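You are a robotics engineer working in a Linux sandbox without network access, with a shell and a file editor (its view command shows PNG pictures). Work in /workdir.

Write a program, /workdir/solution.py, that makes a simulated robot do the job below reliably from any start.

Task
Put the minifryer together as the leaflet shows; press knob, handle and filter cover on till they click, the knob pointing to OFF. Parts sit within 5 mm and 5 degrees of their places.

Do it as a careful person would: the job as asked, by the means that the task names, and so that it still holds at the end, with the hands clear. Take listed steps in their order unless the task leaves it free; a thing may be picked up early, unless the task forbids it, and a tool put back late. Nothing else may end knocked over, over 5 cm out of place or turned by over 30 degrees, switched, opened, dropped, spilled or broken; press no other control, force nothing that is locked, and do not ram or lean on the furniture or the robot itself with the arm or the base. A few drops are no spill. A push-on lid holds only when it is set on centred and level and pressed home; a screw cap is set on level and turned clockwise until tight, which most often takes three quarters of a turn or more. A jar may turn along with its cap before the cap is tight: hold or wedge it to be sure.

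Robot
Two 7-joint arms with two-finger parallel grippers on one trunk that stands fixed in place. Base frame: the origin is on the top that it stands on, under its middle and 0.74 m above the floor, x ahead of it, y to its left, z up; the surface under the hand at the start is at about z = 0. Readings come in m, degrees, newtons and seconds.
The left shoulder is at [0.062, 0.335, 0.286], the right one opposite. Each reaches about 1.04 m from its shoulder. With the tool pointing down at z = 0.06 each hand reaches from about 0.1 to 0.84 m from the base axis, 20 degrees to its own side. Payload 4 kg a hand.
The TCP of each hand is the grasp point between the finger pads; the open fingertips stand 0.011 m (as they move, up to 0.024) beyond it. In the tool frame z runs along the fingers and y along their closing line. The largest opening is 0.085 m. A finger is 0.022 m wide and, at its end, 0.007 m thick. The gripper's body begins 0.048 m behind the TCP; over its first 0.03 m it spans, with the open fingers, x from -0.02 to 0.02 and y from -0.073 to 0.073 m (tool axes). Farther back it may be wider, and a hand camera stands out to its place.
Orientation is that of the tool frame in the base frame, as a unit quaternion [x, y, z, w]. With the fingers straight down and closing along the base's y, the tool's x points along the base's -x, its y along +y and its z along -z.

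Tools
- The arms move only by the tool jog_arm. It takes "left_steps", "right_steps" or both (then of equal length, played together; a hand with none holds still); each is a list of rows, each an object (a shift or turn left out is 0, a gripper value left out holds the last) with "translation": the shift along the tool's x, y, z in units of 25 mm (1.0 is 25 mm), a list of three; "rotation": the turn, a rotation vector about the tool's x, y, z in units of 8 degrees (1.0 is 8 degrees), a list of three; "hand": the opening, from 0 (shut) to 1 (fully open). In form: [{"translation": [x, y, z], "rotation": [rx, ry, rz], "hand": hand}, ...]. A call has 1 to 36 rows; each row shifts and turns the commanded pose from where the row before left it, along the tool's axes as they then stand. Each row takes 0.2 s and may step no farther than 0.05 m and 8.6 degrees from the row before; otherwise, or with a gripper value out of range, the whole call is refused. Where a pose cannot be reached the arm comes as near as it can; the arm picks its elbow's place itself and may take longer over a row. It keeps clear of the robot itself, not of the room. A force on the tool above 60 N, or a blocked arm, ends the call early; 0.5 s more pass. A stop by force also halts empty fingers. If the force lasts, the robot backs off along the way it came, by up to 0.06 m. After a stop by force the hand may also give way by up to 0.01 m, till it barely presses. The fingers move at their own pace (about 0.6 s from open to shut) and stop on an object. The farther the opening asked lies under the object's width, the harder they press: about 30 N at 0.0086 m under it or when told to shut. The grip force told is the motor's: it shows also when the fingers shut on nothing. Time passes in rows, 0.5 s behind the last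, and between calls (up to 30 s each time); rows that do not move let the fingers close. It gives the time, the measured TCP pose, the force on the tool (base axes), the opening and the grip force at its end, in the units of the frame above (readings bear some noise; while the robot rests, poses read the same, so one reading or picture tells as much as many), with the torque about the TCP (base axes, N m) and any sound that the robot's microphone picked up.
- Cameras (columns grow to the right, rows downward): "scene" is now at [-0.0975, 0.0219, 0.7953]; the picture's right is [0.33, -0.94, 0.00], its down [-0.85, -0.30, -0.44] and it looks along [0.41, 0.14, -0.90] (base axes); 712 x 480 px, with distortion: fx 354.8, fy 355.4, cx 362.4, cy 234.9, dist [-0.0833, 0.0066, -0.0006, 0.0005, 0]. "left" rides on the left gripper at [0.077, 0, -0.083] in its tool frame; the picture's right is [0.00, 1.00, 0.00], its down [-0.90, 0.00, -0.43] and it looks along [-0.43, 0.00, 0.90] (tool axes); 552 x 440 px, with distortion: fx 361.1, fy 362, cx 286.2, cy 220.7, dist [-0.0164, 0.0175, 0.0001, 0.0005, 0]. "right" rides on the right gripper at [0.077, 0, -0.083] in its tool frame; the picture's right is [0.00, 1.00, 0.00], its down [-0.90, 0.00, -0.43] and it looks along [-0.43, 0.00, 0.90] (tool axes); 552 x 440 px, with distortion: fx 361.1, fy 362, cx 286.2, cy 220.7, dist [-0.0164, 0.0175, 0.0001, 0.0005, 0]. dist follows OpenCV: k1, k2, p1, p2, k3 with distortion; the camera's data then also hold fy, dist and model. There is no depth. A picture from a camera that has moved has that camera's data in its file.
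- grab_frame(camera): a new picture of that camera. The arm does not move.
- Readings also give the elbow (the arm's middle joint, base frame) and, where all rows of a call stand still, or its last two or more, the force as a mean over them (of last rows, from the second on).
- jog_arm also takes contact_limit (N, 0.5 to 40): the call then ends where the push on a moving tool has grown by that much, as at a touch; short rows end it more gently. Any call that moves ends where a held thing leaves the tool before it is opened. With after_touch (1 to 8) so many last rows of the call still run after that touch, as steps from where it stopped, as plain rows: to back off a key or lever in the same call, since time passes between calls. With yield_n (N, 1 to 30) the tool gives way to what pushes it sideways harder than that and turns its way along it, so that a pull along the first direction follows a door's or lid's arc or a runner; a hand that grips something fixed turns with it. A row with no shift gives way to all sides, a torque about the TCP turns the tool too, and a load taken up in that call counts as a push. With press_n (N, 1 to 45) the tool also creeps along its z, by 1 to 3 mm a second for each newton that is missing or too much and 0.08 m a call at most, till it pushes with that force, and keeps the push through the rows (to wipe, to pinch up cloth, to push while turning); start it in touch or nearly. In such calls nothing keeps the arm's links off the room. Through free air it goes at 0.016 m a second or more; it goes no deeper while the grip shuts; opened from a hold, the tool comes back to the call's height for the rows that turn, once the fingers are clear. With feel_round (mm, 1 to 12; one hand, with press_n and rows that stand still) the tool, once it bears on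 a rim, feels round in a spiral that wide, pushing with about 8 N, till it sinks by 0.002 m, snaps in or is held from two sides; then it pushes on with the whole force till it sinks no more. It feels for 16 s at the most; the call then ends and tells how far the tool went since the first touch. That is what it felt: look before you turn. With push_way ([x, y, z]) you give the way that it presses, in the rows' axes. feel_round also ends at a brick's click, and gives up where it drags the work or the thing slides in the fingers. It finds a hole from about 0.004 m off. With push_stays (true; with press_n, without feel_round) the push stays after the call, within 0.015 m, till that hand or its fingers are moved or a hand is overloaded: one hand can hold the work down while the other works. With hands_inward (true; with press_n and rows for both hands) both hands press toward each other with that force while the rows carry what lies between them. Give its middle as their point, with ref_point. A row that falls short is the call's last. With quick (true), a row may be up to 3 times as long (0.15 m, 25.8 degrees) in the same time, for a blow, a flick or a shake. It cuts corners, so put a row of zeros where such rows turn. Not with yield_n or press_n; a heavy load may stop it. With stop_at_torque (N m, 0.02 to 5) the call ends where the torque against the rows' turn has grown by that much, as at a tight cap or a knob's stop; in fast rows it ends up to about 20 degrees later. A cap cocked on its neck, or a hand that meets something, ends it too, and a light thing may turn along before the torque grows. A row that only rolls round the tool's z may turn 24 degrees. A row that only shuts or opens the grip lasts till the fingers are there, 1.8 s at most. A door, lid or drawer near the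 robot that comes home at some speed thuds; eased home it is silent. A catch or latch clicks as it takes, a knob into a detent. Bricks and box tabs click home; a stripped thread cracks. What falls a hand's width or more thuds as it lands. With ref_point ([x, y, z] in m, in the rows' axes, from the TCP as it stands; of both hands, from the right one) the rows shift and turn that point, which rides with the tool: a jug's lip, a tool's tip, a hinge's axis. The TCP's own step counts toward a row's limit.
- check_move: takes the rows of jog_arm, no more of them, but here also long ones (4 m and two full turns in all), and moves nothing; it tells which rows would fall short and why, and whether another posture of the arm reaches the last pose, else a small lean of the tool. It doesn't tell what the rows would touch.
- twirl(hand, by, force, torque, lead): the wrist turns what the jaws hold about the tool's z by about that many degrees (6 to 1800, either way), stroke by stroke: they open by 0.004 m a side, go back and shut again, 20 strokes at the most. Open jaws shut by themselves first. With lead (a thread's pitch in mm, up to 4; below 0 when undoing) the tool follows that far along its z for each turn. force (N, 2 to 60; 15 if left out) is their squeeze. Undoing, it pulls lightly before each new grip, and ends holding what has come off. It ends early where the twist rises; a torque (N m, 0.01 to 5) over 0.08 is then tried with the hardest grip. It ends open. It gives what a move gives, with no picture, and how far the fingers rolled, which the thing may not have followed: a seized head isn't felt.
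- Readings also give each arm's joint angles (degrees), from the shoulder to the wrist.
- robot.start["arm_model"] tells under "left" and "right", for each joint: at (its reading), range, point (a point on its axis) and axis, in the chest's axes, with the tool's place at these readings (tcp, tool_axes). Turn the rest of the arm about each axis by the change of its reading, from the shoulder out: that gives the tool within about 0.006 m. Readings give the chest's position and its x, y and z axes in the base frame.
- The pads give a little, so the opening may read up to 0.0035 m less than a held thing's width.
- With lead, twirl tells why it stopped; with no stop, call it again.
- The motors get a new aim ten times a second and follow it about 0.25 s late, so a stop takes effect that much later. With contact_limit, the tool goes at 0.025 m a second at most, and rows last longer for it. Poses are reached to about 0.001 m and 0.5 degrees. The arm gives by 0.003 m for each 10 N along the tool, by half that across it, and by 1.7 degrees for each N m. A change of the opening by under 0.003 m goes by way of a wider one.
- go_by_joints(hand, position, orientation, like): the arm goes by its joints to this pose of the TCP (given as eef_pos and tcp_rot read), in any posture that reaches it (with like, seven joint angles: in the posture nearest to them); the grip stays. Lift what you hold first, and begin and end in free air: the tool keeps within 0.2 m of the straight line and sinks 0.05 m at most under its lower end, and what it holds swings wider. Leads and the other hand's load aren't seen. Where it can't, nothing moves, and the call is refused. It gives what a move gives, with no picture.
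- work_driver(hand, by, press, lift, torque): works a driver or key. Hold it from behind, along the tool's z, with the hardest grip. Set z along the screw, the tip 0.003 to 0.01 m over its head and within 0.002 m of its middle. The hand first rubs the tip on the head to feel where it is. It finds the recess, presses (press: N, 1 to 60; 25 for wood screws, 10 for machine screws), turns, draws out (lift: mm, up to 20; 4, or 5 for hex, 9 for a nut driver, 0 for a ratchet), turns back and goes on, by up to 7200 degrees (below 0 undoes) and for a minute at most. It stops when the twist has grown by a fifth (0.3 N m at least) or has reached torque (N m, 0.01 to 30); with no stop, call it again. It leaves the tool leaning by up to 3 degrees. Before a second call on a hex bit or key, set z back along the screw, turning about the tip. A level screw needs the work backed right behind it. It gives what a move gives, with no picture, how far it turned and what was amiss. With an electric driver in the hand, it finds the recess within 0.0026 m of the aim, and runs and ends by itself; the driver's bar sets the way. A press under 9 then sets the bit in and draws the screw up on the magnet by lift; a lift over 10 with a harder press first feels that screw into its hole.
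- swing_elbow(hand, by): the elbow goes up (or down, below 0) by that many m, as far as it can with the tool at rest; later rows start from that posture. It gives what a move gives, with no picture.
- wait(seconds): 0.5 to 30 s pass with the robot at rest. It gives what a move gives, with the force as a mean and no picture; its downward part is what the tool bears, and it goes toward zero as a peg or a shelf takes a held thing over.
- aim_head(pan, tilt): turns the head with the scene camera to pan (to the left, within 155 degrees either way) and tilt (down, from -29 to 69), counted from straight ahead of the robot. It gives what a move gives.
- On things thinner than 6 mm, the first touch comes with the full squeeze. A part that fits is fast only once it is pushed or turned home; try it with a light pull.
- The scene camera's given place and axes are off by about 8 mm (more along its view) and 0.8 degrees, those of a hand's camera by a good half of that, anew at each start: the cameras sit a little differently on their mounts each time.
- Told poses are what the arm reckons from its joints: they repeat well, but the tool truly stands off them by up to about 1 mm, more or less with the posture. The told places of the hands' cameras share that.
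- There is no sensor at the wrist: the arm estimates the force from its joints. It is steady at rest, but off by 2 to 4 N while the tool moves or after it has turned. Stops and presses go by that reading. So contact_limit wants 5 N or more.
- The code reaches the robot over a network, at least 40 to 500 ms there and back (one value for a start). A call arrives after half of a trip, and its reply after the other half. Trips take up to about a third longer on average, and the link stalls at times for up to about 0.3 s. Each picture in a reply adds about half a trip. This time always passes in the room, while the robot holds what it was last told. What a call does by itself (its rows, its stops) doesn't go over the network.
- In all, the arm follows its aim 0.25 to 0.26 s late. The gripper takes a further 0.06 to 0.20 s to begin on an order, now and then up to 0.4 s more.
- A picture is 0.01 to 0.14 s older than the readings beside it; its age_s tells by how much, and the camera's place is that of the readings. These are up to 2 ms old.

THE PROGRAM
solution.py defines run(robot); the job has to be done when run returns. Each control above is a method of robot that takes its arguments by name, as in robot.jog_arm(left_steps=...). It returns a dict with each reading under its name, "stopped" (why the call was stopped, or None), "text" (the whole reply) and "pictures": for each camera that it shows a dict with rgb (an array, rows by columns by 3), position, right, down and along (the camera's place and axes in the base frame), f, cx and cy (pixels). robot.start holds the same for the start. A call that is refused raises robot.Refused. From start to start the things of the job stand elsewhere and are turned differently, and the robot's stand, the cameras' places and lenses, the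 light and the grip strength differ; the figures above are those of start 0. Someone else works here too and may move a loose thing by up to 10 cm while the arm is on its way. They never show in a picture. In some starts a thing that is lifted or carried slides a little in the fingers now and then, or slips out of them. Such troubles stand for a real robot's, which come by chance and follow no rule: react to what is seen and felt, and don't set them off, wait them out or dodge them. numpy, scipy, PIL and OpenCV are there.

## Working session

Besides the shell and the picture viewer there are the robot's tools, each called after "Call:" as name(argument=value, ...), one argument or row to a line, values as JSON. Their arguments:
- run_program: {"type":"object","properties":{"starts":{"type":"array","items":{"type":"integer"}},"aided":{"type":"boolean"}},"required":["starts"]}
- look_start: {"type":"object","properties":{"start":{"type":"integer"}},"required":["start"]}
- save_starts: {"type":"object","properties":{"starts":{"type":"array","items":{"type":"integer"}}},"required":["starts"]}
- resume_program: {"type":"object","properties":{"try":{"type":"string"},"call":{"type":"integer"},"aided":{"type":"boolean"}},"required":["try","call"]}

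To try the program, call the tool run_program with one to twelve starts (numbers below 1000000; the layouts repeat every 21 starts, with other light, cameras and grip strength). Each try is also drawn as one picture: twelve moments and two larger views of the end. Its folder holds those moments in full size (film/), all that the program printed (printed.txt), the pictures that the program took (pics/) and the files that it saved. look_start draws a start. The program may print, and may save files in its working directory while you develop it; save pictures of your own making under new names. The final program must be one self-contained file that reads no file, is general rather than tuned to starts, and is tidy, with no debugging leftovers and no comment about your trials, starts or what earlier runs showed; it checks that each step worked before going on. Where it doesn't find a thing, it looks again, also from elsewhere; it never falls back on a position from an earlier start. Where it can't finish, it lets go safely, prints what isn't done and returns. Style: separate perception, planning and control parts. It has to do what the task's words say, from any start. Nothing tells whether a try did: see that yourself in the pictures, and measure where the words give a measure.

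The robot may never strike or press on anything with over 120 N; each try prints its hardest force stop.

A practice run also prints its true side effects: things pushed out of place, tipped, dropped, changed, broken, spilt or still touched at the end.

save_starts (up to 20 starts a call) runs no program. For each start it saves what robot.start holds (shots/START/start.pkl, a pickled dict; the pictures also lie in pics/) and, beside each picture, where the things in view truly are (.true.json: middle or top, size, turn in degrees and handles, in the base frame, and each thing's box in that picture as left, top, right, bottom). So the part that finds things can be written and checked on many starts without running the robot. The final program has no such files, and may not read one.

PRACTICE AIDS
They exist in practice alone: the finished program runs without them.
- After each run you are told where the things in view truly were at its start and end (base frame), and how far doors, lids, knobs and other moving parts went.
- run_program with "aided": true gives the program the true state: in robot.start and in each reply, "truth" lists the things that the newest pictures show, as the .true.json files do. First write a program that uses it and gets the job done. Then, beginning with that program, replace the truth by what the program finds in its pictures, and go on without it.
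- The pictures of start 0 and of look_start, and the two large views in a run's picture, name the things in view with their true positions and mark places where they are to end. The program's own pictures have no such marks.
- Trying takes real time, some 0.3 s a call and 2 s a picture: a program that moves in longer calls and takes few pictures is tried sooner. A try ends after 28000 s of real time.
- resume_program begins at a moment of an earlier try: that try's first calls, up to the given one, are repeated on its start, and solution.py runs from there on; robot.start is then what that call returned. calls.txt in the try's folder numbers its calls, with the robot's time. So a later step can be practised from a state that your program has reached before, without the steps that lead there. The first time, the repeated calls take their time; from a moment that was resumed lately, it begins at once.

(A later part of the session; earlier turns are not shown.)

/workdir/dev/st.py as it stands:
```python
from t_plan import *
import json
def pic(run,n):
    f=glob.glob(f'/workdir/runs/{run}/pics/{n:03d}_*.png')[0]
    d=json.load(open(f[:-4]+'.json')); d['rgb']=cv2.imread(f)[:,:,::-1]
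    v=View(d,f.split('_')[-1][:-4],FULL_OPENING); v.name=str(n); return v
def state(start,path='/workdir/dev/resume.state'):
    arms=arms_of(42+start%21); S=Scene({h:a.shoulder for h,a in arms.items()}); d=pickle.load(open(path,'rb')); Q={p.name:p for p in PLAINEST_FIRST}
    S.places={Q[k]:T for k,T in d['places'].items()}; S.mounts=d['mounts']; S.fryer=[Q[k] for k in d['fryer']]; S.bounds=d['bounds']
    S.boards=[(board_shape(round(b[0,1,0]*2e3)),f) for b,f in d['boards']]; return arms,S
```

```bash
cd /workdir && cat src/42_transfer.py
```

```text
LET_GO_HEIGHT = 12 * MM  # over its seat, up to which a part that does not click may be let go
ROOM_IN_PAN = 60.5 * MM, 67.3 * MM  # for the shut fingertips, from its middle along x and y


class Transfer:
    """One hand's work on one part, from the approach to the release."""

    def __init__(self, hand, planner, plan):
        self.hand, self.planner, self.plan = hand, planner, plan
        self.scene, self.part, self.grip = planner.scene, planner.part, plan.grip
        self.opening = self.grip.width + 2 * self.grip.play
        self.held = None  # the part's pose in the tool frame, while it is in the fingers
        self.origin = None  # the part's pose before it was lifted

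    def tool_for(self, place):
        return place @ inverse(self.held)

    def height_over(self, seat):
        return (inverse(seat) @ self.hand.tool @ self.held)[2, 3]

    def check_grip(self):
        if abs(self.hand.width - self.grip.width) > 5 * MM:
            raise Setback(f"the {self.part.name} is not in the fingers")

    def watch(self):
        """Takes a picture and sees how the part lies in the fingers."""
        view = self.hand.picture()
        self.check_grip()
        held = self.scene.track_held(self.part, self.held, view)
        if held is None:
            raise Setback(f"the {self.part.name} is not seen in the fingers")
        self.held = held
        return view

    def sight(self):
        """Takes a picture of the part before the fingers; returns the tool pose that takes it."""
        if not self.scene.track(self.part, [self.hand.picture()]):
            raise Moved(f"the {self.part.name} is not where it was")
        return self.scene.places[self.part] @ self.grip.take

    def approach(self):
        """Brings the hand before the part; returns the tool pose that takes it."""
        hand, planner, back = self.hand, self.planner, shift(z=-STAND_OFF)
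        hand.travel(planner.perch(hand.side, self.scene.places[self.part] @ self.grip.take @ back))
        take = self.sight()
        hand.move(planner.overhead(take @ back))
        hand.open(self.opening)
        hand.move(take @ back, pace=CARRY_PACE)
        return self.sight()

    def take(self):
        hand, take = self.hand, self.approach()
        if hand.feel_to(take @ shift(z=-0.8 * STAND_OFF), take) and gap(hand.tool, take)[0] > 2.5 * MM:
            raise Setback(f"the fingers met something on their way to the {self.part.name}")
        take = self.sight()
        if gap(hand.tool, take)[0] > 4 * MM:
            hand.feel_to(take)
        hand.open(0)
        miss = step_between(hand.tool, take)
        self.held = shift(miss[0], 0, miss[2]) @ inverse(self.grip.take)
        self.check_grip()

    def drag(self):
        """Draws the part along under the shut fingertips."""
        hand, touch = self.hand, self.approach()
        if not hand.feel_to(shift(z=0.01) @ touch, shift(z=-0.016) @ touch):
            raise Setback(f"the fingers missed the {self.part.name}")
        way = shift(*(self.plan.goal - self.scene.places[self.part])[:2, 3])
        hand.follow([way @ hand.tool], TOUCH_PACE, press_n=TOUCH, push_way=hand.down)
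        self.scene.places[self.part] = self.plan.goal

    def lift(self):
        hand, planner, hold = self.hand, self.planner, self.grip.hold
        self.origin = hand.tool @ self.held
        self.held = inverse(hold) @ self.grip.take @ self.held
        _, corner = planner.way_out(hand.tool, self.grip)
        hand.move(corner, *planner.lowered(hand.side, [planner.lifted(corner, hold)], hold), pace=GENTLE_PACE)
        self.watch()

    def carry(self, goal):
        hand, planner, hold = self.hand, self.planner, inverse(self.held)
        ends, tools = [planner.lifted(tool, hold) for tool in (hand.tool, goal @ hold)], None
        if max(tilt_of(tool @ self.held) for tool in ends) < 30:
            tools = planner.route(hand.side, *ends, hold, self.grip.width)[1]
        way = planner.lowered(hand.side, tools, hold) if tools else planner.swing(hand.side, *ends, hold)
        hand.move(*way, pace=GENTLE_PACE if self.part.rolls else CARRY_PACE)

    def take_over(self, giver):
        """Takes hold of the part that the other hand holds out."""
        hand = self.hand
        hand.travel(self.scene.places[self.part] @ self.grip.take @ shift(z=-PASSING_ROOM))
        giver.watch()
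        place = self.scene.places[self.part]
        hand.move(place @ self.grip.take @ shift(z=-0.05), pace=CARRY_PACE)
        if hand.feel_to(place @ self.grip.take):
            raise Setback(f"the fingers met something on their way to the {self.part.name}")
        hand.open(0)
        self.check_grip()
        self.held, self.origin = inverse(hand.tool) @ place, self.plan.goal

    def stand_back(self):
        """Leaves the part to the other hand."""
        self.held = None
        self.hand.open(FULL_OPENING)
        self.hand.follow([self.hand.tool @ shift(z=-PASSING_ROOM)], CARRY_PACE)
        Crew.rest(self.hand)

    def lay_down(self, goal):
        tool = self.tool_for(goal)
        _, corner = self.planner.way_out(tool, self.grip)
        self.carry(corner @ self.held)
        self.hand.move(raised(corner, tool[2, 3] + 0.04), pace=CARRY_PACE)
        self.hand.feel_to(shift(z=-0.01) @ tool)

    def watch_seat(self):
        """Takes a picture that shows the part and its host; returns the seat."""
        scene, part, view = self.scene, self.part, self.watch()
        if not scene.track_fryer([view], follow=part not in (PAN, BASKET)):  # these two hide too much of it
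            raise Moved("the fryer is not where it was")
        if part.host is not HOUSING:
            scene.track(part.host, [view], across=1, yaw=0.5)
        return nearest_twin(part, scene.seat(part), self.plan.goal)

    def aim(self):
        """Holds the part just over the mouth of its seat, correcting by pictures; returns the seat."""
        for clearance in (0.025, 0.005, 0.004, 0.004):
            seat = self.watch_seat()
            tool = self.tool_for(seat @ shift(0, -self.part.shy, self.part.entry + clearance))
            miss = np.linalg.norm((tool - self.hand.tool)[:2, 3])
            self.hand.move(raised(tool, self.hand.tool[2, 3]), tool, pace=GENTLE_PACE)
            if clearance < 0.005 and miss < 1 * MM:
                break
        return seat

    def insert(self):
        """Lowers the part onto its seat, and presses it home if it has to click."""
        hand, part = self.hand, self.part
        self.carry(self.plan.goal @ shift(y=-part.shy))
        for attempt in range(3):
            seat, hand.clicked = self.aim(), False
            if part is PAN:
                self.lower_pan(seat, 3.5 + 1.5 * attempt)
            else:
                self.lower(seat)
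            if part.clicks:
                self.press_home(seat)
            elif attempt and part is not PAN and self.height_over(seat) > LET_GO_HEIGHT:
                hand.press(10, feel_round=4)
            if hand.clicked if part.clicks else self.height_over(seat) < LET_GO_HEIGHT:
                self.origin = None
                if part.drop:  # the fingertips bear on the host, and would drag it along as they open
                    hand.move(shift(z=1.2 * MM) @ hand.tool)
                return
            hand.move(self.planner.lifted(hand.tool, inverse(self.held)), pace=GENTLE_PACE)
        raise Setback(f"the {part.name} would not go home")

    def lower(self, seat):
        """Lowers the part till it touches; where it misses the mouth of its seat, tries a little to each side."""
        hand, part = self.hand, self.part
        for x, y in part.pecks:
            hand.feel_to(*(self.tool_for(seat @ shift(x * MM, y * MM, z)) for z in (part.entry + 0.004, -0.005)))
            if hand.clicked or self.height_over(seat) < part.entry / 2 or (x, y) == part.pecks[-1]:
                return
            hand.move(shift(z=4 * MM) @ hand.tool)

    def press_home(self, seat):
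        hand, part = self.hand, self.part
        entered = self.height_over(seat) < part.entry / 2
        if not hand.clicked and entered:
            hand.press(20)
        if not hand.clicked and (entered or part is not HANDLE):  # on top of its stud, the handle would drag the basket
            hand.press(22, feel_round=4)
        if hand.clicked and part is HANDLE:
            self.slide()

    def lower_pan(self, seat, aside):
        """Halfway down the hand comes upright and goes so many mm aside, for its outer finger to pass the housing."""
        hand, grip, hanging = self.hand, self.grip, self.held
        halfway = self.tool_for(seat @ shift(z=0.037))
        if hand.feel_to(halfway):
            return
        out = np.sign(grip.leave[0, 3])
        slid = np.subtract(*(apply(held, RIM * (out, 1, 1)) for held in (hanging, inverse(grip.hold))))
        self.held = shift(slid[0], 0, slid[2]) @ inverse(grip.leave)
        way = [self.tool_for(seat @ shift(out * x * MM, 0, z * MM))
               for x, z in ((aside, 37), (aside, 15), (-0.5, 5), (-0.5, -2))]
        hand.move(way[0], pace=GENTLE_PACE)
        if hand.feel_to(*way[1:], limit=12) and self.height_over(seat) > LET_GO_HEIGHT:
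            self.held = hanging
            hand.move(way[0], halfway, pace=GENTLE_PACE)

    def slide(self):
        """Shifts the part, which rests on its host, to its home."""
        place = level(self.hand.tool @ self.held)
        home = nearest_twin(self.part, self.scene.home(self.part), place)
        self.hand.feel_to(shift(z=place[2, 3] - home[2, 3] + 0.5 * MM) @ home @ inverse(place) @ self.hand.tool)

    def centre_pan(self):
        """Pushes the pan to the middle of the housing, from inside and with the shut fingertips."""
        hand, place, seat = self.hand, self.scene.places[PAN], self.plan.goal
        middle = place @ pinch((0, 0, 88), 90 * np.sign(-self.grip.leave[1, 0]), 0, 0)
        hand.travel(self.planner.perch(hand.side, middle))
        hand.move(self.planner.overhead(middle))
        hand.open(0)
        if not hand.feel_to(shift(z=0.02) @ middle, middle):
            for axis, room, miss in zip(place[:3, :2].T, ROOM_IN_PAN, step_between(place, seat)):
                if abs(miss) > 1.2 * MM:
                    hand.move(shift(*axis * np.sign(miss) * (room - 6 * MM)) @ middle, pace=CARRY_PACE)
                    hand.feel_to(shift(*axis * (np.sign(miss) * room + miss)) @ middle)
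                    hand.move(middle, pace=CARRY_PACE)
        hand.move(self.planner.overhead(middle), pace=CARRY_PACE)
        hand.open(FULL_OPENING)

    def release(self):
        hand = self.hand
        if self.held is not None:
            self.scene.places[self.part], self.held = hand.tool @ self.held, None
            hand.open(max(self.opening, hand.width + 10 * MM))
        away = hand.tool @ shift(z=-STAND_OFF * (hand.tool[2, 3] < self.planner.clear_height))
        hand.move(away, self.planner.overhead(away), pace=CARRY_PACE)
        hand.open(FULL_OPENING)

    def rise(self):
        self.hand.move(self.planner.perch(self.hand.side, self.hand.tool))

    def put_back(self):
        """Lays the part down, if it is still in the fingers: where it was taken, or else right below."""
        hand = self.hand
        if self.held is not None and self.origin is not None and hand.width > 3 * MM:
            try:
                hand.follow([self.planner.lifted(hand.tool, inverse(self.held))], GENTLE_PACE)
                self.lay_down(self.origin)
            except Setback:
                lowest = extent(self.part.shape.boxes, hand.tool @ self.held)[0][2]
                hand.feel_to(shift(z=-lowest * (hand.width > 3 * MM)) @ hand.tool)
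```

Call:
run_program(
  starts=[158,159,160,161,162,163,164,166,167,168,169,170],
)

```text
start 158: the program ran to its end; ended at 868 s after 423 calls; force stops 0; side effects: none; picture: runs/042_start158/film.png
truly, at the start (base frame, m): minifryer housing middle [0.393, -0.156, 0.062], turned -84.0 degrees; oil pan middle [0.192, 0.116, 0.058], turned 132.0 degrees; control head middle [0.461, -0.62, 0.085], turned 2.0 degrees; small fry basket middle [0.451, 0.1, 0.06], turned 180.0 degrees; minifryer lid middle [0.435, -0.401, 0.034], turned -90.0 degrees; grease filter middle [0.037, -0.496, 0.005], turned -26.0 degrees; heat knob middle [0.198, -0.253, 0.011], turned 132.0 degrees; basket handle middle [0.128, -0.131, 0.009], turned -81.0 degrees; filter cover middle [0.191, -0.372, 0.014], turned -175.0 degrees; blue prep board middle [0.365, -0.471, 0.004], turned -90.0 degrees; minifryer leaflet middle [0.645, -0.166, 0.133], turned -90.0 degrees; white prep board middle [0.356, 0.132, 0.004], turned -90.0 degrees
truly, at the end (base frame, m): minifryer housing middle [0.393, -0.156, 0.062], turned -84.0 degrees; oil pan middle [0.389, -0.156, 0.071], turned 96.0 degrees; control head middle [0.426, -0.151, 0.105], turned -84.0 degrees; small fry basket middle [0.356, -0.158, 0.087], turned -84.0 degrees; minifryer lid middle [0.389, -0.157, 0.14], turned -84.0 degrees; heat knob middle [0.501, -0.144, 0.187], turned -84.0 degrees; basket handle middle [0.241, -0.171, 0.136], turned -83.0 degrees; filter cover middle [0.441, -0.152, 0.147], turned -84.0 degrees

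start 159: the program ran to its end; ended at 1121 s after 512 calls; force stops 0; side effects: none; picture: runs/042_start159/film.png
truly, at the start (base frame, m): minifryer housing middle [0.377, 0.185, 0.062], turned -95.0 degrees; oil pan middle [0.208, 0.595, 0.058], turned 103.0 degrees; control head middle [0.5, -0.349, 0.082], turned -26.0 degrees; small fry basket middle [0.453, 0.472, 0.06], turned -179.0 degrees; minifryer lid middle [0.435, -0.051, 0.034], turned -90.0 degrees; grease filter middle [0.181, -0.059, 0.01], turned -30.0 degrees; heat knob middle [0.266, -0.325, 0.011], turned 107.0 degrees; basket handle middle [0.244, 0.414, 0.017], turned 54.0 degrees; filter cover middle [0.203, -0.172, 0.015], turned 89.0 degrees; minifryer leaflet middle [0.645, 0.184, 0.133], turned -90.0 degrees; blue prep board middle [0.365, -0.121, 0.004], turned -90.0 degrees
truly, at the end (base frame, m): minifryer housing middle [0.377, 0.185, 0.062], turned -95.0 degrees; oil pan middle [0.373, 0.185, 0.071], turned 85.0 degrees; control head middle [0.41, 0.182, 0.105], turned -95.0 degrees; small fry basket middle [0.338, 0.188, 0.087], turned -96.0 degrees; minifryer lid middle [0.372, 0.184, 0.14], turned -95.0 degrees; heat knob middle [0.485, 0.175, 0.187], turned -97.0 degrees; basket handle middle [0.223, 0.199, 0.136], turned -95.0 degrees; filter cover middle [0.424, 0.179, 0.147], turned -96.0 degrees
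Trying again: the left arm was stopped: stopped in row 8 (left hand): the held thing left the tool; the commanded pose is now the measured one

start 160: the program ran to its end; ended at 901 s after 439 calls; force stops 0; side effects: none; picture: runs/042_start160/film.png
truly, at the start (base frame, m): minifryer housing middle [0.352, 0.245, 0.062], turned -77.0 degrees; oil pan middle [0.178, 0.637, 0.057], turned -53.0 degrees; control head middle [0.562, -0.231, 0.083], turned 92.0 degrees; small fry basket middle [0.46, 0.493, 0.06], turned -180.0 degrees; minifryer lid middle [0.363, 0.022, 0.034], turned 4.0 degrees; grease filter middle [0.106, 0.211, 0.005], turned 104.0 degrees; heat knob middle [0.213, -0.173, 0.019], turned 52.0 degrees; basket handle middle [0.308, 0.403, 0.017], turned 106.0 degrees; filter cover middle [0.173, -0.046, 0.012], turned 19.0 degrees; blue prep board middle [0.365, -0.071, 0.004], turned -90.0 degrees; minifryer leaflet middle [0.645, 0.234, 0.133], turned -90.0 degrees
truly, at the end (base frame, m): minifryer housing middle [0.352, 0.245, 0.062], turned -77.0 degrees; oil pan middle [0.348, 0.243, 0.071], turned -77.0 degrees; control head middle [0.385, 0.253, 0.105], turned -77.0 degrees; small fry basket middle [0.315, 0.237, 0.087], turned -77.0 degrees; minifryer lid middle [0.35, 0.244, 0.14], turned -77.0 degrees; heat knob middle [0.458, 0.27, 0.187], turned -76.0 degrees; basket handle middle [0.203, 0.21, 0.136], turned -76.0 degrees; filter cover middle [0.4, 0.256, 0.147], turned -77.0 degrees

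start 161: the program ran to its end; ended at 994 s after 469 calls; force stops 0; side effects: none; picture: runs/042_start161/film.png
truly, at the start (base frame, m): minifryer housing middle [0.358, 0.221, 0.062], turned -91.0 degrees; oil pan middle [0.256, 0.626, 0.058], turned -110.0 degrees; control head middle [0.495, -0.266, 0.083], turned 72.0 degrees; small fry basket middle [0.441, 0.496, 0.06], turned 177.0 degrees; minifryer lid middle [0.419, -0.01, 0.034], turned -89.0 degrees; grease filter middle [0.162, -0.202, 0.009], turned 104.0 degrees; heat knob middle [0.264, -0.054, 0.019], turned -179.0 degrees; basket handle middle [0.292, 0.405, 0.017], turned -126.0 degrees; filter cover middle [0.146, 0.173, 0.007], turned 26.0 degrees; blue prep board middle [0.351, -0.082, 0.004], turned -89.0 degrees; minifryer leaflet middle [0.65, 0.263, 0.133], turned -91.0 degrees
truly, at the end (base frame, m): minifryer housing middle [0.358, 0.221, 0.062], turned -91.0 degrees; oil pan middle [0.354, 0.22, 0.071], turned -91.0 degrees; control head middle [0.391, 0.22, 0.105], turned -91.0 degrees; small fry basket middle [0.321, 0.22, 0.086], turned -92.0 degrees; minifryer lid middle [0.353, 0.22, 0.14], turned -91.0 degrees; heat knob middle [0.466, 0.219, 0.187], turned -92.0 degrees; basket handle middle [0.206, 0.224, 0.136], turned -92.0 degrees; filter cover middle [0.405, 0.219, 0.147], turned 88.0 degrees
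Trying again: the basket is not in the fingers
Trying again: the left arm was stopped: stopped in row 8 (left hand): the held thing left the tool; the commanded pose is now the measured one

start 162: the program ran to its end; ended at 893 s after 448 calls; force stops 0; side effects: none; picture: runs/042_start162/film.png
truly, at the start (base frame, m): minifryer housing middle [0.319, 0.224, 0.062], turned 75.0 degrees; oil pan middle [0.274, 0.579, 0.058], turned -93.0 degrees; control head middle [0.348, -0.263, 0.085], turned 3.0 degrees; small fry basket middle [0.434, 0.483, 0.06], turned 177.0 degrees; minifryer lid middle [0.519, -0.097, 0.031], turned -90.0 degrees; grease filter middle [0.482, 0.053, 0.013], turned 130.0 degrees; heat knob middle [0.131, -0.254, 0.011], turned 26.0 degrees; basket handle middle [0.259, 0.415, 0.017], turned -110.0 degrees; filter cover middle [0.242, -0.095, 0.015], turned 145.0 degrees; minifryer leaflet middle [0.645, 0.234, 0.133], turned -90.0 degrees; blue prep board middle [0.365, -0.071, 0.004], turned -90.0 degrees
truly, at the end (base frame, m): minifryer housing middle [0.319, 0.224, 0.062], turned 75.0 degrees; oil pan middle [0.323, 0.222, 0.071], turned -105.0 degrees; control head middle [0.286, 0.233, 0.105], turned 75.0 degrees; small fry basket middle [0.357, 0.213, 0.087], turned 75.0 degrees; minifryer lid middle [0.323, 0.222, 0.14], turned 75.0 degrees; heat knob middle [0.213, 0.253, 0.186], turned 75.0 degrees; basket handle middle [0.469, 0.184, 0.136], turned 75.0 degrees; filter cover middle [0.273, 0.236, 0.147], turned -105.0 degrees
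Trying again: the basket is not in the fingers

start 163: the program ran to its end; ended at 708 s after 387 calls; force stops 0; side effects: none; picture: runs/042_start163/film.png
truly, at the start (base frame, m): minifryer housing middle [0.383, 0.24, 0.062], turned -85.0 degrees; oil pan middle [0.189, 0.62, 0.058], turned -69.0 degrees; control head middle [0.534, -0.312, 0.082], turned -5.0 degrees; small fry basket middle [0.429, 0.508, 0.06], turned 178.0 degrees; minifryer lid middle [0.277, -0.01, 0.034], turned -177.0 degrees; grease filter middle [0.246, -0.139, 0.013], turned -2.0 degrees; heat knob middle [0.416, -0.18, 0.019], turned 44.0 degrees; basket handle middle [0.133, 0.187, 0.009], turned 145.0 degrees; filter cover middle [0.298, -0.329, 0.007], turned 158.0 degrees; blue prep board middle [0.365, -0.071, 0.004], turned -90.0 degrees; minifryer leaflet middle [0.648, 0.229, 0.133], turned -91.0 degrees
truly, at the end (base frame, m): minifryer housing middle [0.384, 0.239, 0.062], turned -85.0 degrees; oil pan middle [0.38, 0.239, 0.071], turned -85.0 degrees; control head middle [0.417, 0.241, 0.105], turned -85.0 degrees; small fry basket middle [0.347, 0.235, 0.086], turned -86.0 degrees; minifryer lid middle [0.378, 0.238, 0.14], turned -85.0 degrees; heat knob middle [0.491, 0.247, 0.187], turned -85.0 degrees; basket handle middle [0.232, 0.226, 0.136], turned -85.0 degrees; filter cover middle [0.43, 0.242, 0.147], turned 95.0 degrees

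start 164: the program ran to its end; ended at 1099 s after 587 calls; force stops 0; side effects: none; picture: runs/042_start164/film.png
truly, at the start (base frame, m): minifryer housing middle [0.35, 0.234, 0.062], turned -90.0 degrees; oil pan middle [0.222, 0.558, 0.058], turned 167.0 degrees; control head middle [0.385, -0.258, 0.084], turned -75.0 degrees; small fry basket middle [0.407, 0.49, 0.06], turned 180.0 degrees; minifryer lid middle [0.376, -0.004, 0.034], turned -89.0 degrees; grease filter middle [0.147, 0.16, 0.005], turned -122.0 degrees; heat knob middle [0.138, 0.029, 0.019], turned 118.0 degrees; basket handle middle [0.253, 0.389, 0.017], turned 168.0 degrees; filter cover middle [0.218, 0.02, 0.015], turned -19.0 degrees; minifryer leaflet middle [0.597, 0.226, 0.133], turned -90.0 degrees; blue prep board middle [0.308, -0.076, 0.004], turned -89.0 degrees; white prep board middle [0.312, 0.522, 0.004], turned -90.0 degrees
truly, at the end (base frame, m): minifryer housing middle [0.35, 0.234, 0.062], turned -90.0 degrees; oil pan middle [0.345, 0.234, 0.071], turned -90.0 degrees; control head middle [0.384, 0.234, 0.105], turned -90.0 degrees; small fry basket middle [0.312, 0.233, 0.086], turned -90.0 degrees; minifryer lid middle [0.345, 0.233, 0.14], turned -89.0 degrees; heat knob middle [0.458, 0.234, 0.187], turned -90.0 degrees; basket handle middle [0.196, 0.234, 0.136], turned -90.0 degrees; filter cover middle [0.397, 0.233, 0.147], turned 91.0 degrees
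Trying again: the left arm was stopped: stopped in row 19 (left hand): the held thing left the tool; the commanded pose is now the measured one
Trying again: the basket is not in the fingers
Trying again: the left arm was stopped: stopped in row 8 (left hand): the held thing left the tool; the commanded pose is now the measured one
Trying again: the right arm was stopped: stopped in row 14 (right hand): the held thing left the tool; the commanded pose is now the measured one

start 166: the program ran to its end; ended at 748 s after 385 calls; force stops 0; side effects: none; picture: runs/042_start166/film.png
truly, at the start (base frame, m): minifryer housing middle [0.381, 0.236, 0.062], turned -88.0 degrees; oil pan middle [0.226, 0.493, 0.058], turned -34.0 degrees; control head middle [0.389, -0.324, 0.077], turned 50.0 degrees; small fry basket middle [0.421, 0.488, 0.06], turned 168.0 degrees; minifryer lid middle [0.336, -0.066, 0.034], turned -85.0 degrees; grease filter middle [0.166, 0.095, 0.009], turned -158.0 degrees; heat knob middle [0.281, 0.066, 0.019], turned -101.0 degrees; basket handle middle [0.164, 0.263, 0.009], turned -172.0 degrees; filter cover middle [0.167, -0.033, 0.011], turned -1.0 degrees; blue prep board middle [0.365, -0.071, 0.004], turned -90.0 degrees; minifryer leaflet middle [0.645, 0.234, 0.133], turned -90.0 degrees
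truly, at the end (base frame, m): minifryer housing middle [0.381, 0.236, 0.062], turned -88.0 degrees; oil pan middle [0.376, 0.236, 0.071], turned -87.0 degrees; control head middle [0.414, 0.237, 0.105], turned -87.0 degrees; small fry basket middle [0.341, 0.235, 0.086], turned -88.0 degrees; minifryer lid middle [0.377, 0.237, 0.14], turned -87.0 degrees; heat knob middle [0.489, 0.24, 0.187], turned -88.0 degrees; basket handle middle [0.226, 0.23, 0.136], turned -87.0 degrees; filter cover middle [0.429, 0.239, 0.147], turned 93.0 degrees

start 167: the program ran to its end; ended at 793 s after 430 calls; force stops 0; side effects: none; picture: runs/042_start167/film.png
truly, at the start (base frame, m): minifryer housing middle [0.246, 0.142, 0.062], turned -92.0 degrees; oil pan middle [0.276, 0.484, 0.058], turned -88.0 degrees; control head middle [0.518, -0.373, 0.082], turned 2.0 degrees; small fry basket middle [0.444, 0.403, 0.06], turned -178.0 degrees; minifryer lid middle [0.435, -0.101, 0.034], turned -90.0 degrees; grease filter middle [0.175, -0.221, 0.01], turned 153.0 degrees; heat knob middle [0.273, -0.038, 0.019], turned -126.0 degrees; basket handle middle [0.269, 0.341, 0.017], turned -39.0 degrees; filter cover middle [0.314, -0.408, 0.007], turned -101.0 degrees; minifryer leaflet middle [0.647, 0.12, 0.133], turned -89.0 degrees; blue prep board middle [0.365, -0.171, 0.004], turned -90.0 degrees
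truly, at the end (base frame, m): minifryer housing middle [0.246, 0.142, 0.062], turned -92.0 degrees; oil pan middle [0.243, 0.144, 0.071], turned -92.0 degrees; control head middle [0.279, 0.14, 0.105], turned -92.0 degrees; small fry basket middle [0.209, 0.144, 0.087], turned -91.0 degrees; minifryer lid middle [0.241, 0.142, 0.14], turned -92.0 degrees; heat knob middle [0.354, 0.138, 0.187], turned -92.0 degrees; basket handle middle [0.093, 0.147, 0.136], turned -92.0 degrees; filter cover middle [0.293, 0.14, 0.147], turned -92.0 degrees
Trying again: the lid is not where it was

start 168: the program ran to its end; ended at 862 s after 461 calls; force stops 0; side effects: none; picture: runs/042_start168/film.png
truly, at the start (base frame, m): minifryer housing middle [0.4, 0.184, 0.062], turned -90.0 degrees; oil pan middle [0.183, 0.585, 0.058], turned 7.0 degrees; control head middle [0.561, -0.297, 0.084], turned 98.0 degrees; small fry basket middle [0.439, 0.491, 0.06], turned -175.0 degrees; minifryer lid middle [0.435, -0.051, 0.034], turned -90.0 degrees; grease filter middle [0.178, 0.018, 0.01], turned 14.0 degrees; heat knob middle [0.131, -0.146, 0.011], turned 107.0 degrees; basket handle middle [0.22, 0.214, 0.009], turned 25.0 degrees; filter cover middle [0.251, -0.292, 0.013], turned -170.0 degrees; minifryer leaflet middle [0.65, 0.193, 0.133], turned -89.0 degrees; blue prep board middle [0.365, -0.121, 0.004], turned -90.0 degrees
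truly, at the end (base frame, m): minifryer housing middle [0.4, 0.184, 0.062], turned -90.0 degrees; oil pan middle [0.396, 0.184, 0.071], turned 90.0 degrees; control head middle [0.434, 0.185, 0.105], turned -90.0 degrees; small fry basket middle [0.363, 0.183, 0.087], turned -91.0 degrees; minifryer lid middle [0.396, 0.185, 0.14], turned -90.0 degrees; heat knob middle [0.508, 0.185, 0.187], turned -90.0 degrees; basket handle middle [0.247, 0.184, 0.136], turned -90.0 degrees; filter cover middle [0.448, 0.185, 0.147], turned -89.0 degrees
Trying again: the right arm was stopped: stopped in row 19 (right hand): the held thing left the tool; the commanded pose is now the measured one
Trying again: the left arm was stopped: stopped in row 20 (left hand): the held thing left the tool; the commanded pose is now the measured one
Trying again: the filter cover is not where it was

start 169: the program ran to its end; ended at 778 s after 424 calls; force stops 0; side effects: none; picture: runs/042_start169/film.png
truly, at the start (base frame, m): minifryer housing middle [0.362, 0.025, 0.062], turned -92.0 degrees; oil pan middle [0.23, 0.364, 0.058], turned 89.0 degrees; control head middle [0.188, -0.482, 0.082], turned -78.0 degrees; small fry basket middle [0.432, 0.309, 0.06], turned -172.0 degrees; minifryer lid middle [0.404, -0.191, 0.034], turned -86.0 degrees; grease filter middle [0.149, -0.207, 0.01], turned 148.0 degrees; heat knob middle [0.481, -0.507, 0.011], turned -12.0 degrees; basket handle middle [0.252, 0.19, 0.017], turned 114.0 degrees; filter cover middle [0.254, -0.223, 0.015], turned 133.0 degrees; minifryer leaflet middle [0.647, 0.028, 0.133], turned -91.0 degrees; blue prep board middle [0.34, -0.266, 0.004], turned -86.0 degrees
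truly, at the end (base frame, m): minifryer housing middle [0.362, 0.025, 0.062], turned -92.0 degrees; oil pan middle [0.359, 0.025, 0.071], turned 88.0 degrees; control head middle [0.396, 0.024, 0.105], turned -92.0 degrees; small fry basket middle [0.325, 0.025, 0.086], turned -93.0 degrees; minifryer lid middle [0.358, 0.026, 0.14], turned -92.0 degrees; heat knob middle [0.47, 0.021, 0.187], turned -93.0 degrees; basket handle middle [0.209, 0.031, 0.136], turned -93.0 degrees; filter cover middle [0.41, 0.025, 0.147], turned -92.0 degrees

start 170: the program ran to its end; ended at 878 s after 386 calls; force stops 0; side effects: none; picture: runs/042_start170/film.png
truly, at the start (base frame, m): minifryer housing middle [0.382, 0.205, 0.062], turned -87.0 degrees; oil pan middle [0.206, 0.584, 0.058], turned 67.0 degrees; control head middle [0.52, -0.298, 0.082], turned 9.0 degrees; small fry basket middle [0.435, 0.539, 0.06], turned 8.0 degrees; minifryer lid middle [0.374, -0.042, 0.034], turned 158.0 degrees; grease filter middle [0.115, 0.014, 0.005], turned -90.0 degrees; heat knob middle [0.267, -0.221, 0.019], turned -120.0 degrees; basket handle middle [0.16, 0.262, 0.009], turned -42.0 degrees; filter cover middle [0.187, -0.087, 0.013], turned 32.0 degrees; blue prep board middle [0.365, -0.071, 0.004], turned -90.0 degrees
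truly, at the end (base frame, m): minifryer housing middle [0.382, 0.205, 0.062], turned -87.0 degrees; oil pan middle [0.378, 0.205, 0.071], turned 93.0 degrees; control head middle [0.415, 0.206, 0.105], turned -87.0 degrees; small fry basket middle [0.344, 0.203, 0.086], turned -87.0 degrees; minifryer lid middle [0.377, 0.205, 0.14], turned -86.0 degrees; heat knob middle [0.49, 0.21, 0.187], turned -88.0 degrees; basket handle middle [0.229, 0.197, 0.136], turned -87.0 degrees; filter cover middle [0.429, 0.208, 0.147], turned 94.0 degrees
```

```bash
cd /workdir; ls runs/042_start158 runs/042_start158/film | head -40; cat dev/mont.py; cat > /tmp/m.py <<'E'
import numpy as np
D={
158:[(.393,-.156,-84),(.389,-.156,96),(.426,-.151,-84),(.356,-.158,-84),(.389,-.157,-84),(.501,-.144,-84),(.241,-.171,-83),(.441,-.152,-84)],
159:[(.377,.185,-95),(.373,.185,85),(.41,.182,-95),(.338,.188,-96),(.372,.184,-95),(.485,.175,-97),(.223,.199,-95),(.424,.179,-96)],
160:[(.352,.245,-77),(.348,.243,-77),(.385,.253,-77),(.315,.237,-77),(.35,.244,-77),(.458,.27,-76),(.203,.21,-76),(.4,.256,-77)],
161:[(.358,.221,-91),(.354,.22,-91),(.391,.22,-91),(.321,.22,-92),(.353,.22,-91),(.466,.219,-92),(.206,.224,-92),(.405,.219,88)],
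162:[(.319,.224,75),(.323,.222,-105),(.286,.233,75),(.357,.213,75),(.323,.222,75),(.213,.253,75),(.469,.184,75),(.273,.236,-105)],
163:[(.384,.239,-85),(.38,.239,-85),(.417,.241,-85),(.347,.235,-86),(.378,.238,-85),(.491,.247,-85),(.232,.226,-85),(.43,.242,95)],
164:[(.35,.234,-90),(.345,.234,-90),(.384,.234,-90),(.312,.233,-90),(.345,.233,-89),(.458,.234,-90),(.196,.234,-90),(.397,.233,91)],
166:[(.381,.236,-88),(.376,.236,-87),(.414,.237,-87),(.341,.235,-88),(.377,.237,-87),(.489,.24,-88),(.226,.23,-87),(.429,.239,93)],
167:[(.246,.142,-92),(.243,.144,-92),(.279,.14,-92),(.209,.144,-91),(.241,.142,-92),(.354,.138,-92),(.093,.147,-92),(.293,.14,-92)],
168:[(.4,.184,-90),(.396,.184,90),(.434,.185,-90),(.363,.183,-91),(.396,.185,-90),(.508,.185,-90),(.247,.184,-90),(.448,.185,-89)],
169:[(.362,.025,-92),(.359,.025,88),(.396,.024,-92),(.325,.025,-93),(.358,.026,-92),(.47,.021,-93),(.209,.031,-93),(.41,.025,-92)],
170:[(.382,.205,-87),(.378,.205,93),(.415,.206,-87),(.344,.203,-87),(.377,.205,-86),(.49,.21,-88),(.229,.197,-87),(.429,.208,94)]}
N=['pan','head','basket','lid','knob','handle','cover']; nom=[-4.5,33.5,-37.5,-4,108,-153,48]
for s,d in D.items():
    h=np.array(d[0]); a=np.radians(h[2]); X=np.array([np.cos(a),np.sin(a)]); Y=np.array([-np.sin(a),np.cos(a)])
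    out=[]
    for n,p,m in zip(N,d[1:],nom):
        v=(np.array(p[:2])-h[:2])*1000; e=np.hypot(v@X,v@Y-m); t=(p[2]-h[2]+90)%180-90 if n in('pan','cover') else p[2]-h[2]
        out.append(f"{n} {e:.1f}/{t:.0f}")
    print(s,*out,sep='  ')
E
python /tmp/m.py
```

```text
runs/042_start158:
calls.txt
film
film.png
pics
printed.txt
solution.py

runs/042_start158/film:
00_0s.png
01_30s.png
02_69s.png
03_139s.png
04_178s.png
05_226s.png
06_301s.png
07_384s.png
08_480s.png
09_595s.png
10_737s.png
11_868s.png
import sys,cv2,numpy as np
# mont.py out cols scale rot files...
out,cols,scale,rot=sys.argv[1],int(sys.argv[2]),float(sys.argv[3]),int(sys.argv[4])
ims=[]
for f in sys.argv[5:]:
    i=cv2.imread(f)
    if rot: i=i[::-1,::-1].copy()
    i=cv2.resize(i,None,fx=scale,fy=scale,interpolation=cv2.INTER_CUBIC if scale>1 else cv2.INTER_AREA)
    cv2.putText(i,f.split('/')[-1][:-4],(3,13),0,0.45,(0,255,255),1)
    ims.append(i)
H=max(i.shape[0] for i in ims);W=max(i.shape[1] for i in ims)
ims=[cv2.copyMakeBorder(i,0,H-i.shape[0],0,W-i.shape[1],0) for i in ims]
while len(ims)%cols: ims.append(ims[0]*0)
cv2.imwrite(out,np.vstack([np.hstack(ims[i:i+cols]) for i in range(0,len(ims),cols)]))
158  pan 0.7/0  head 1.5/0  basket 1.9/0  lid 0.6/0  knob 0.9/0  handle 1.0/1  cover 1.1/0
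159  pan 0.6/0  head 0.4/0  basket 1.7/-1  lid 1.7/0  knob 0.7/-2  handle 1.7/0  cover 2.0/-1
160  pan 1.1/0  head 0.6/0  basket 0.6/0  lid 1.9/0  knob 1.0/1  handle 0.6/1  cover 1.2/0
161  pan 1.2/0  head 0.6/0  basket 1.7/-1  lid 1.5/0  knob 0.1/-1  handle 1.0/-1  cover 1.5/-1
162  pan 0.9/0  head 0.7/0  basket 2.2/0  lid 1.0/0  knob 2.0/0  handle 2.2/0  cover 0.6/0
163  pan 0.6/0  head 1.0/0  basket 0.8/-1  lid 2.1/0  knob 1.5/0  handle 0.5/0  cover 2.2/0
164  pan 0.5/0  head 0.5/0  basket 1.1/0  lid 1.4/1  knob 0.0/0  handle 1.0/0  cover 1.4/1
166  pan 0.5/1  head 0.5/1  basket 2.5/0  lid 1.1/1  knob 0.2/0  handle 2.2/1  cover 1.3/1
167  pan 2.4/0  head 1.0/0  basket 0.8/1  lid 1.0/0  knob 0.2/0  handle 0.4/0  cover 1.0/0
168  pan 0.5/0  head 1.1/0  basket 1.1/-1  lid 1.0/0  knob 1.0/0  handle 0.0/0  cover 1.0/1
169  pan 1.5/0  head 0.5/0  basket 1.4/-1  lid 0.9/0  knob 0.2/-1  handle 0.7/-1  cover 1.7/0
170  pan 0.5/0  head 0.9/0  basket 0.6/0  lid 1.0/1  knob 0.7/-1  handle 0.2/0  cover 1.1/1
```

View /workdir/runs/042_start164/film.png

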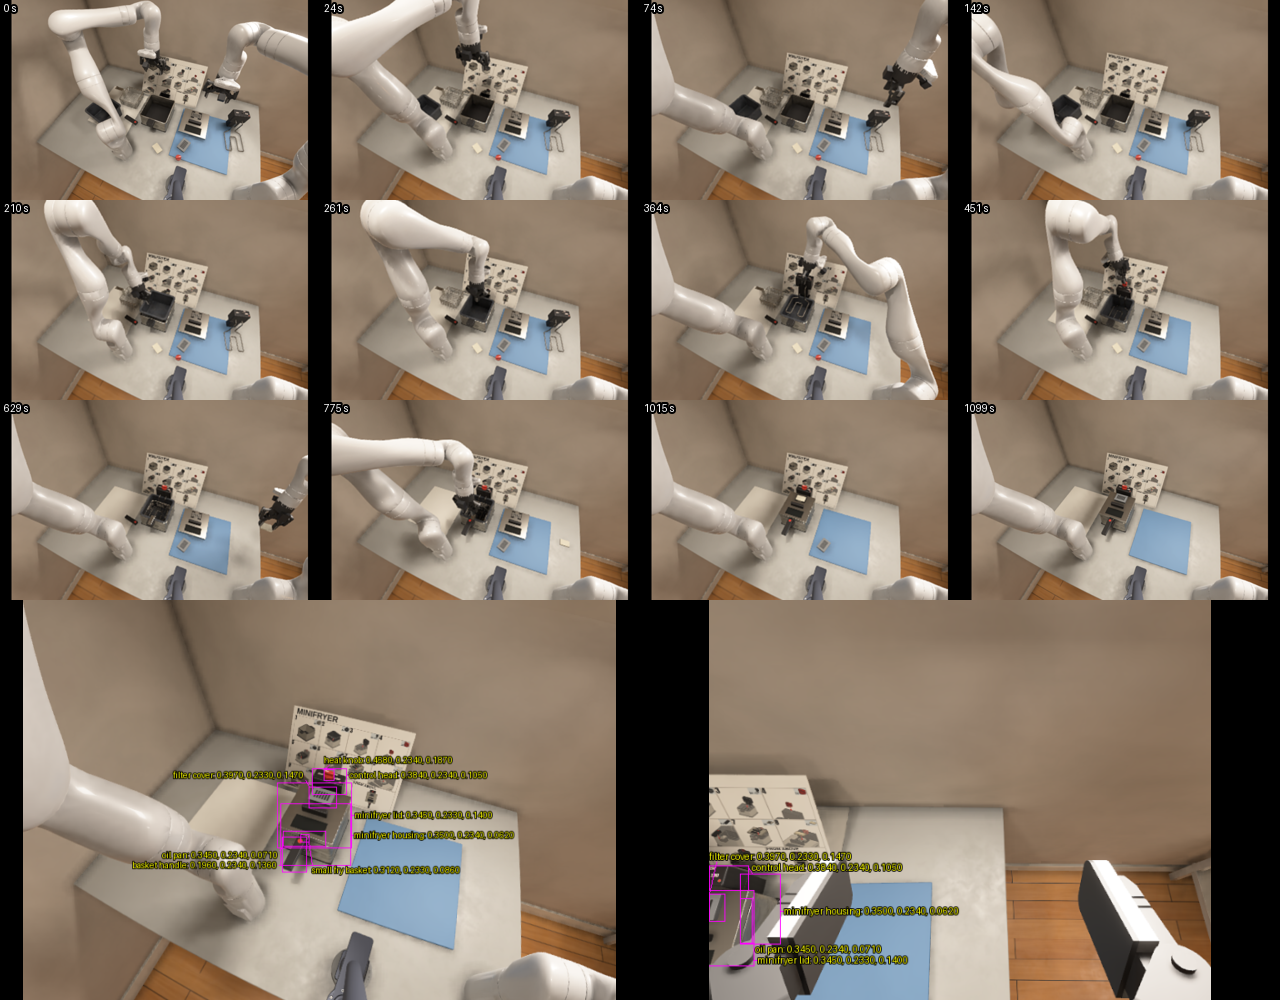

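```bash
cd /workdir && python - <<'E'
import cv2,glob,numpy as np
ims=[]
for d in sorted(glob.glob('runs/042_*')):
    i=cv2.imread(glob.glob(d+'/film/11_*')[0]); print(i.shape)
    i=cv2.resize(i,(560,int(560*i.shape[0]/i.shape[1])),interpolation=cv2.INTER_AREA)
    cv2.putText(i,d[-3:],(5,40),0,0.8,(0,255,255),2); ims.append(i)
cv2.imwrite('/tmp/end.png',np.vstack([np.hstack(ims[i:i+3]) for i in range(0,12,3)]))
E
```

```text
(400, 640, 3)
(400, 640, 3)
(400, 640, 3)
(400, 640, 3)
(400, 640, 3)
(400, 640, 3)
(400, 640, 3)
(400, 640, 3)
(400, 640, 3)
(400, 640, 3)
(400, 640, 3)
(400, 640, 3)
```

View /tmp/end.png

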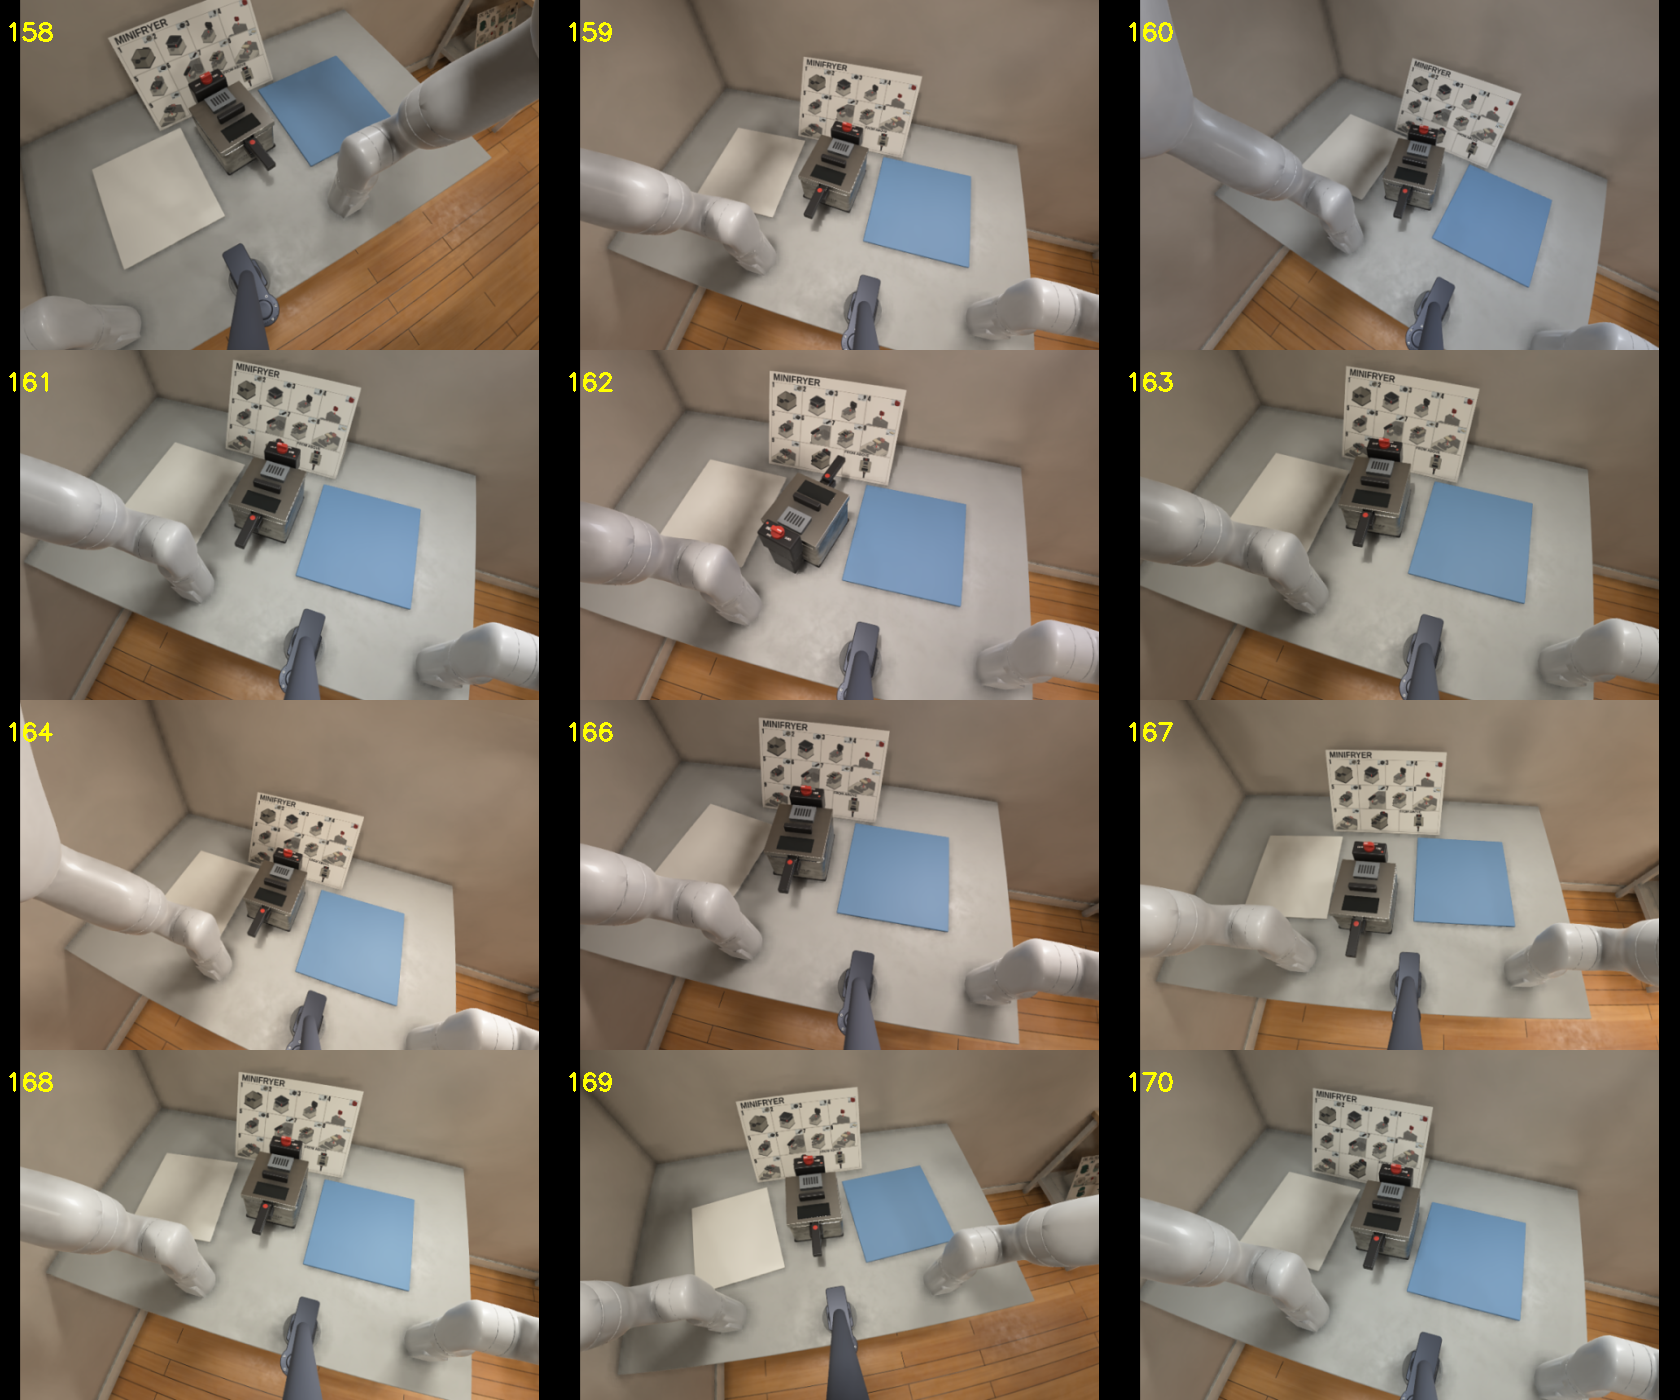

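```bash
cd /workdir && cmp solution.py runs/042_start158/solution.py && echo same; ls runs/042_start161/pics | wc -l; ls runs/042_start161/pics | tail -30 | tr '\n' ' '; echo; head -5 runs/042_start161/calls.txt; cat dev/t_seq.py; cat dev/plain.py
```

```text
same
242
464_left.json 464_left.png 469_left.json 469_left.png 472_left.json 472_left.png 476_left.json 476_left.png 479_left.json 479_left.png 482_left.json 482_left.png 485_left.json 485_left.png 488_left.json 488_left.png 496_left.json 496_left.png 500_left.json 500_left.png 503_left.json 503_left.png 506_left.json 506_left.png 509_left.json 509_left.png 512_left.json 512_left.png 515_left.json 515_left.png 
1 7.8 s go_by_joints
2 12.9 s go_by_joints
3 14.2 s wait
4 14.5 s grab_frame
5 17.5 s go_by_joints
from st import *
run,a,b=sys.argv[1],int(sys.argv[2]),int(sys.argv[3]); s=''
for f in sorted(glob.glob(f'/workdir/runs/{run}/pics/*.png'))[3:]:
    n=int(f.split('/')[-1].split('_')[0])
    if a<=n<=b: v=pic(run,n); s+='%d%s(%d %d %d) '%(n,v.hand[0],*(v.tool[:3,3]*1000))
print(run,s)
# scene of a plain run, from its survey pictures (cached)
from st import *
def plain_scene(run,k):
    path=f'/tmp/{run}.state'; start=int(run.split('start')[1])
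    if not os.path.exists(path):
        ns=sorted(int(f.split('/')[-1].split('_')[0]) for f in glob.glob(f'/workdir/runs/{run}/pics/*.png'))[3:13]
        S=Scene({h:a.shoulder for h,a in arms_of(42+start%21).items()}); S.survey([pic(run,n) for n in ns])
        pickle.dump(dict(places={p.name:T for p,T in S.places.items()},mounts=S.mounts,fryer=[p.name for p in S.fryer],boards=[(s.boxes,f) for s,f in S.boards],bounds=S.bounds,leaflet=[f for _,f in S.leaflet]),open(path,'wb'))
    arms,S=state(start,path); S.leaflet=[(leaflet_shape(),f) for f in pickle.load(open(path,'rb'))['leaflet']]
    for p in STEPS[:k]: S.places[p]=S.seat(p); S.fryer.append(p)
    return arms,S
def views(run,S,ns):
    V=[pic(run,n) for n in ns]
    for v in V: v.correct(nudge(S.mounts[v.hand]))
    return V
def tell(p,F): return ['%.2f/%.1f %s t%.0f y%.0f'%(f.score,f.cover,apply(f.frame,p.shape.bounds.mean(axis=0)).round(3),tilt_of(f.frame),yaw_of(f.frame)) for f in F]
```

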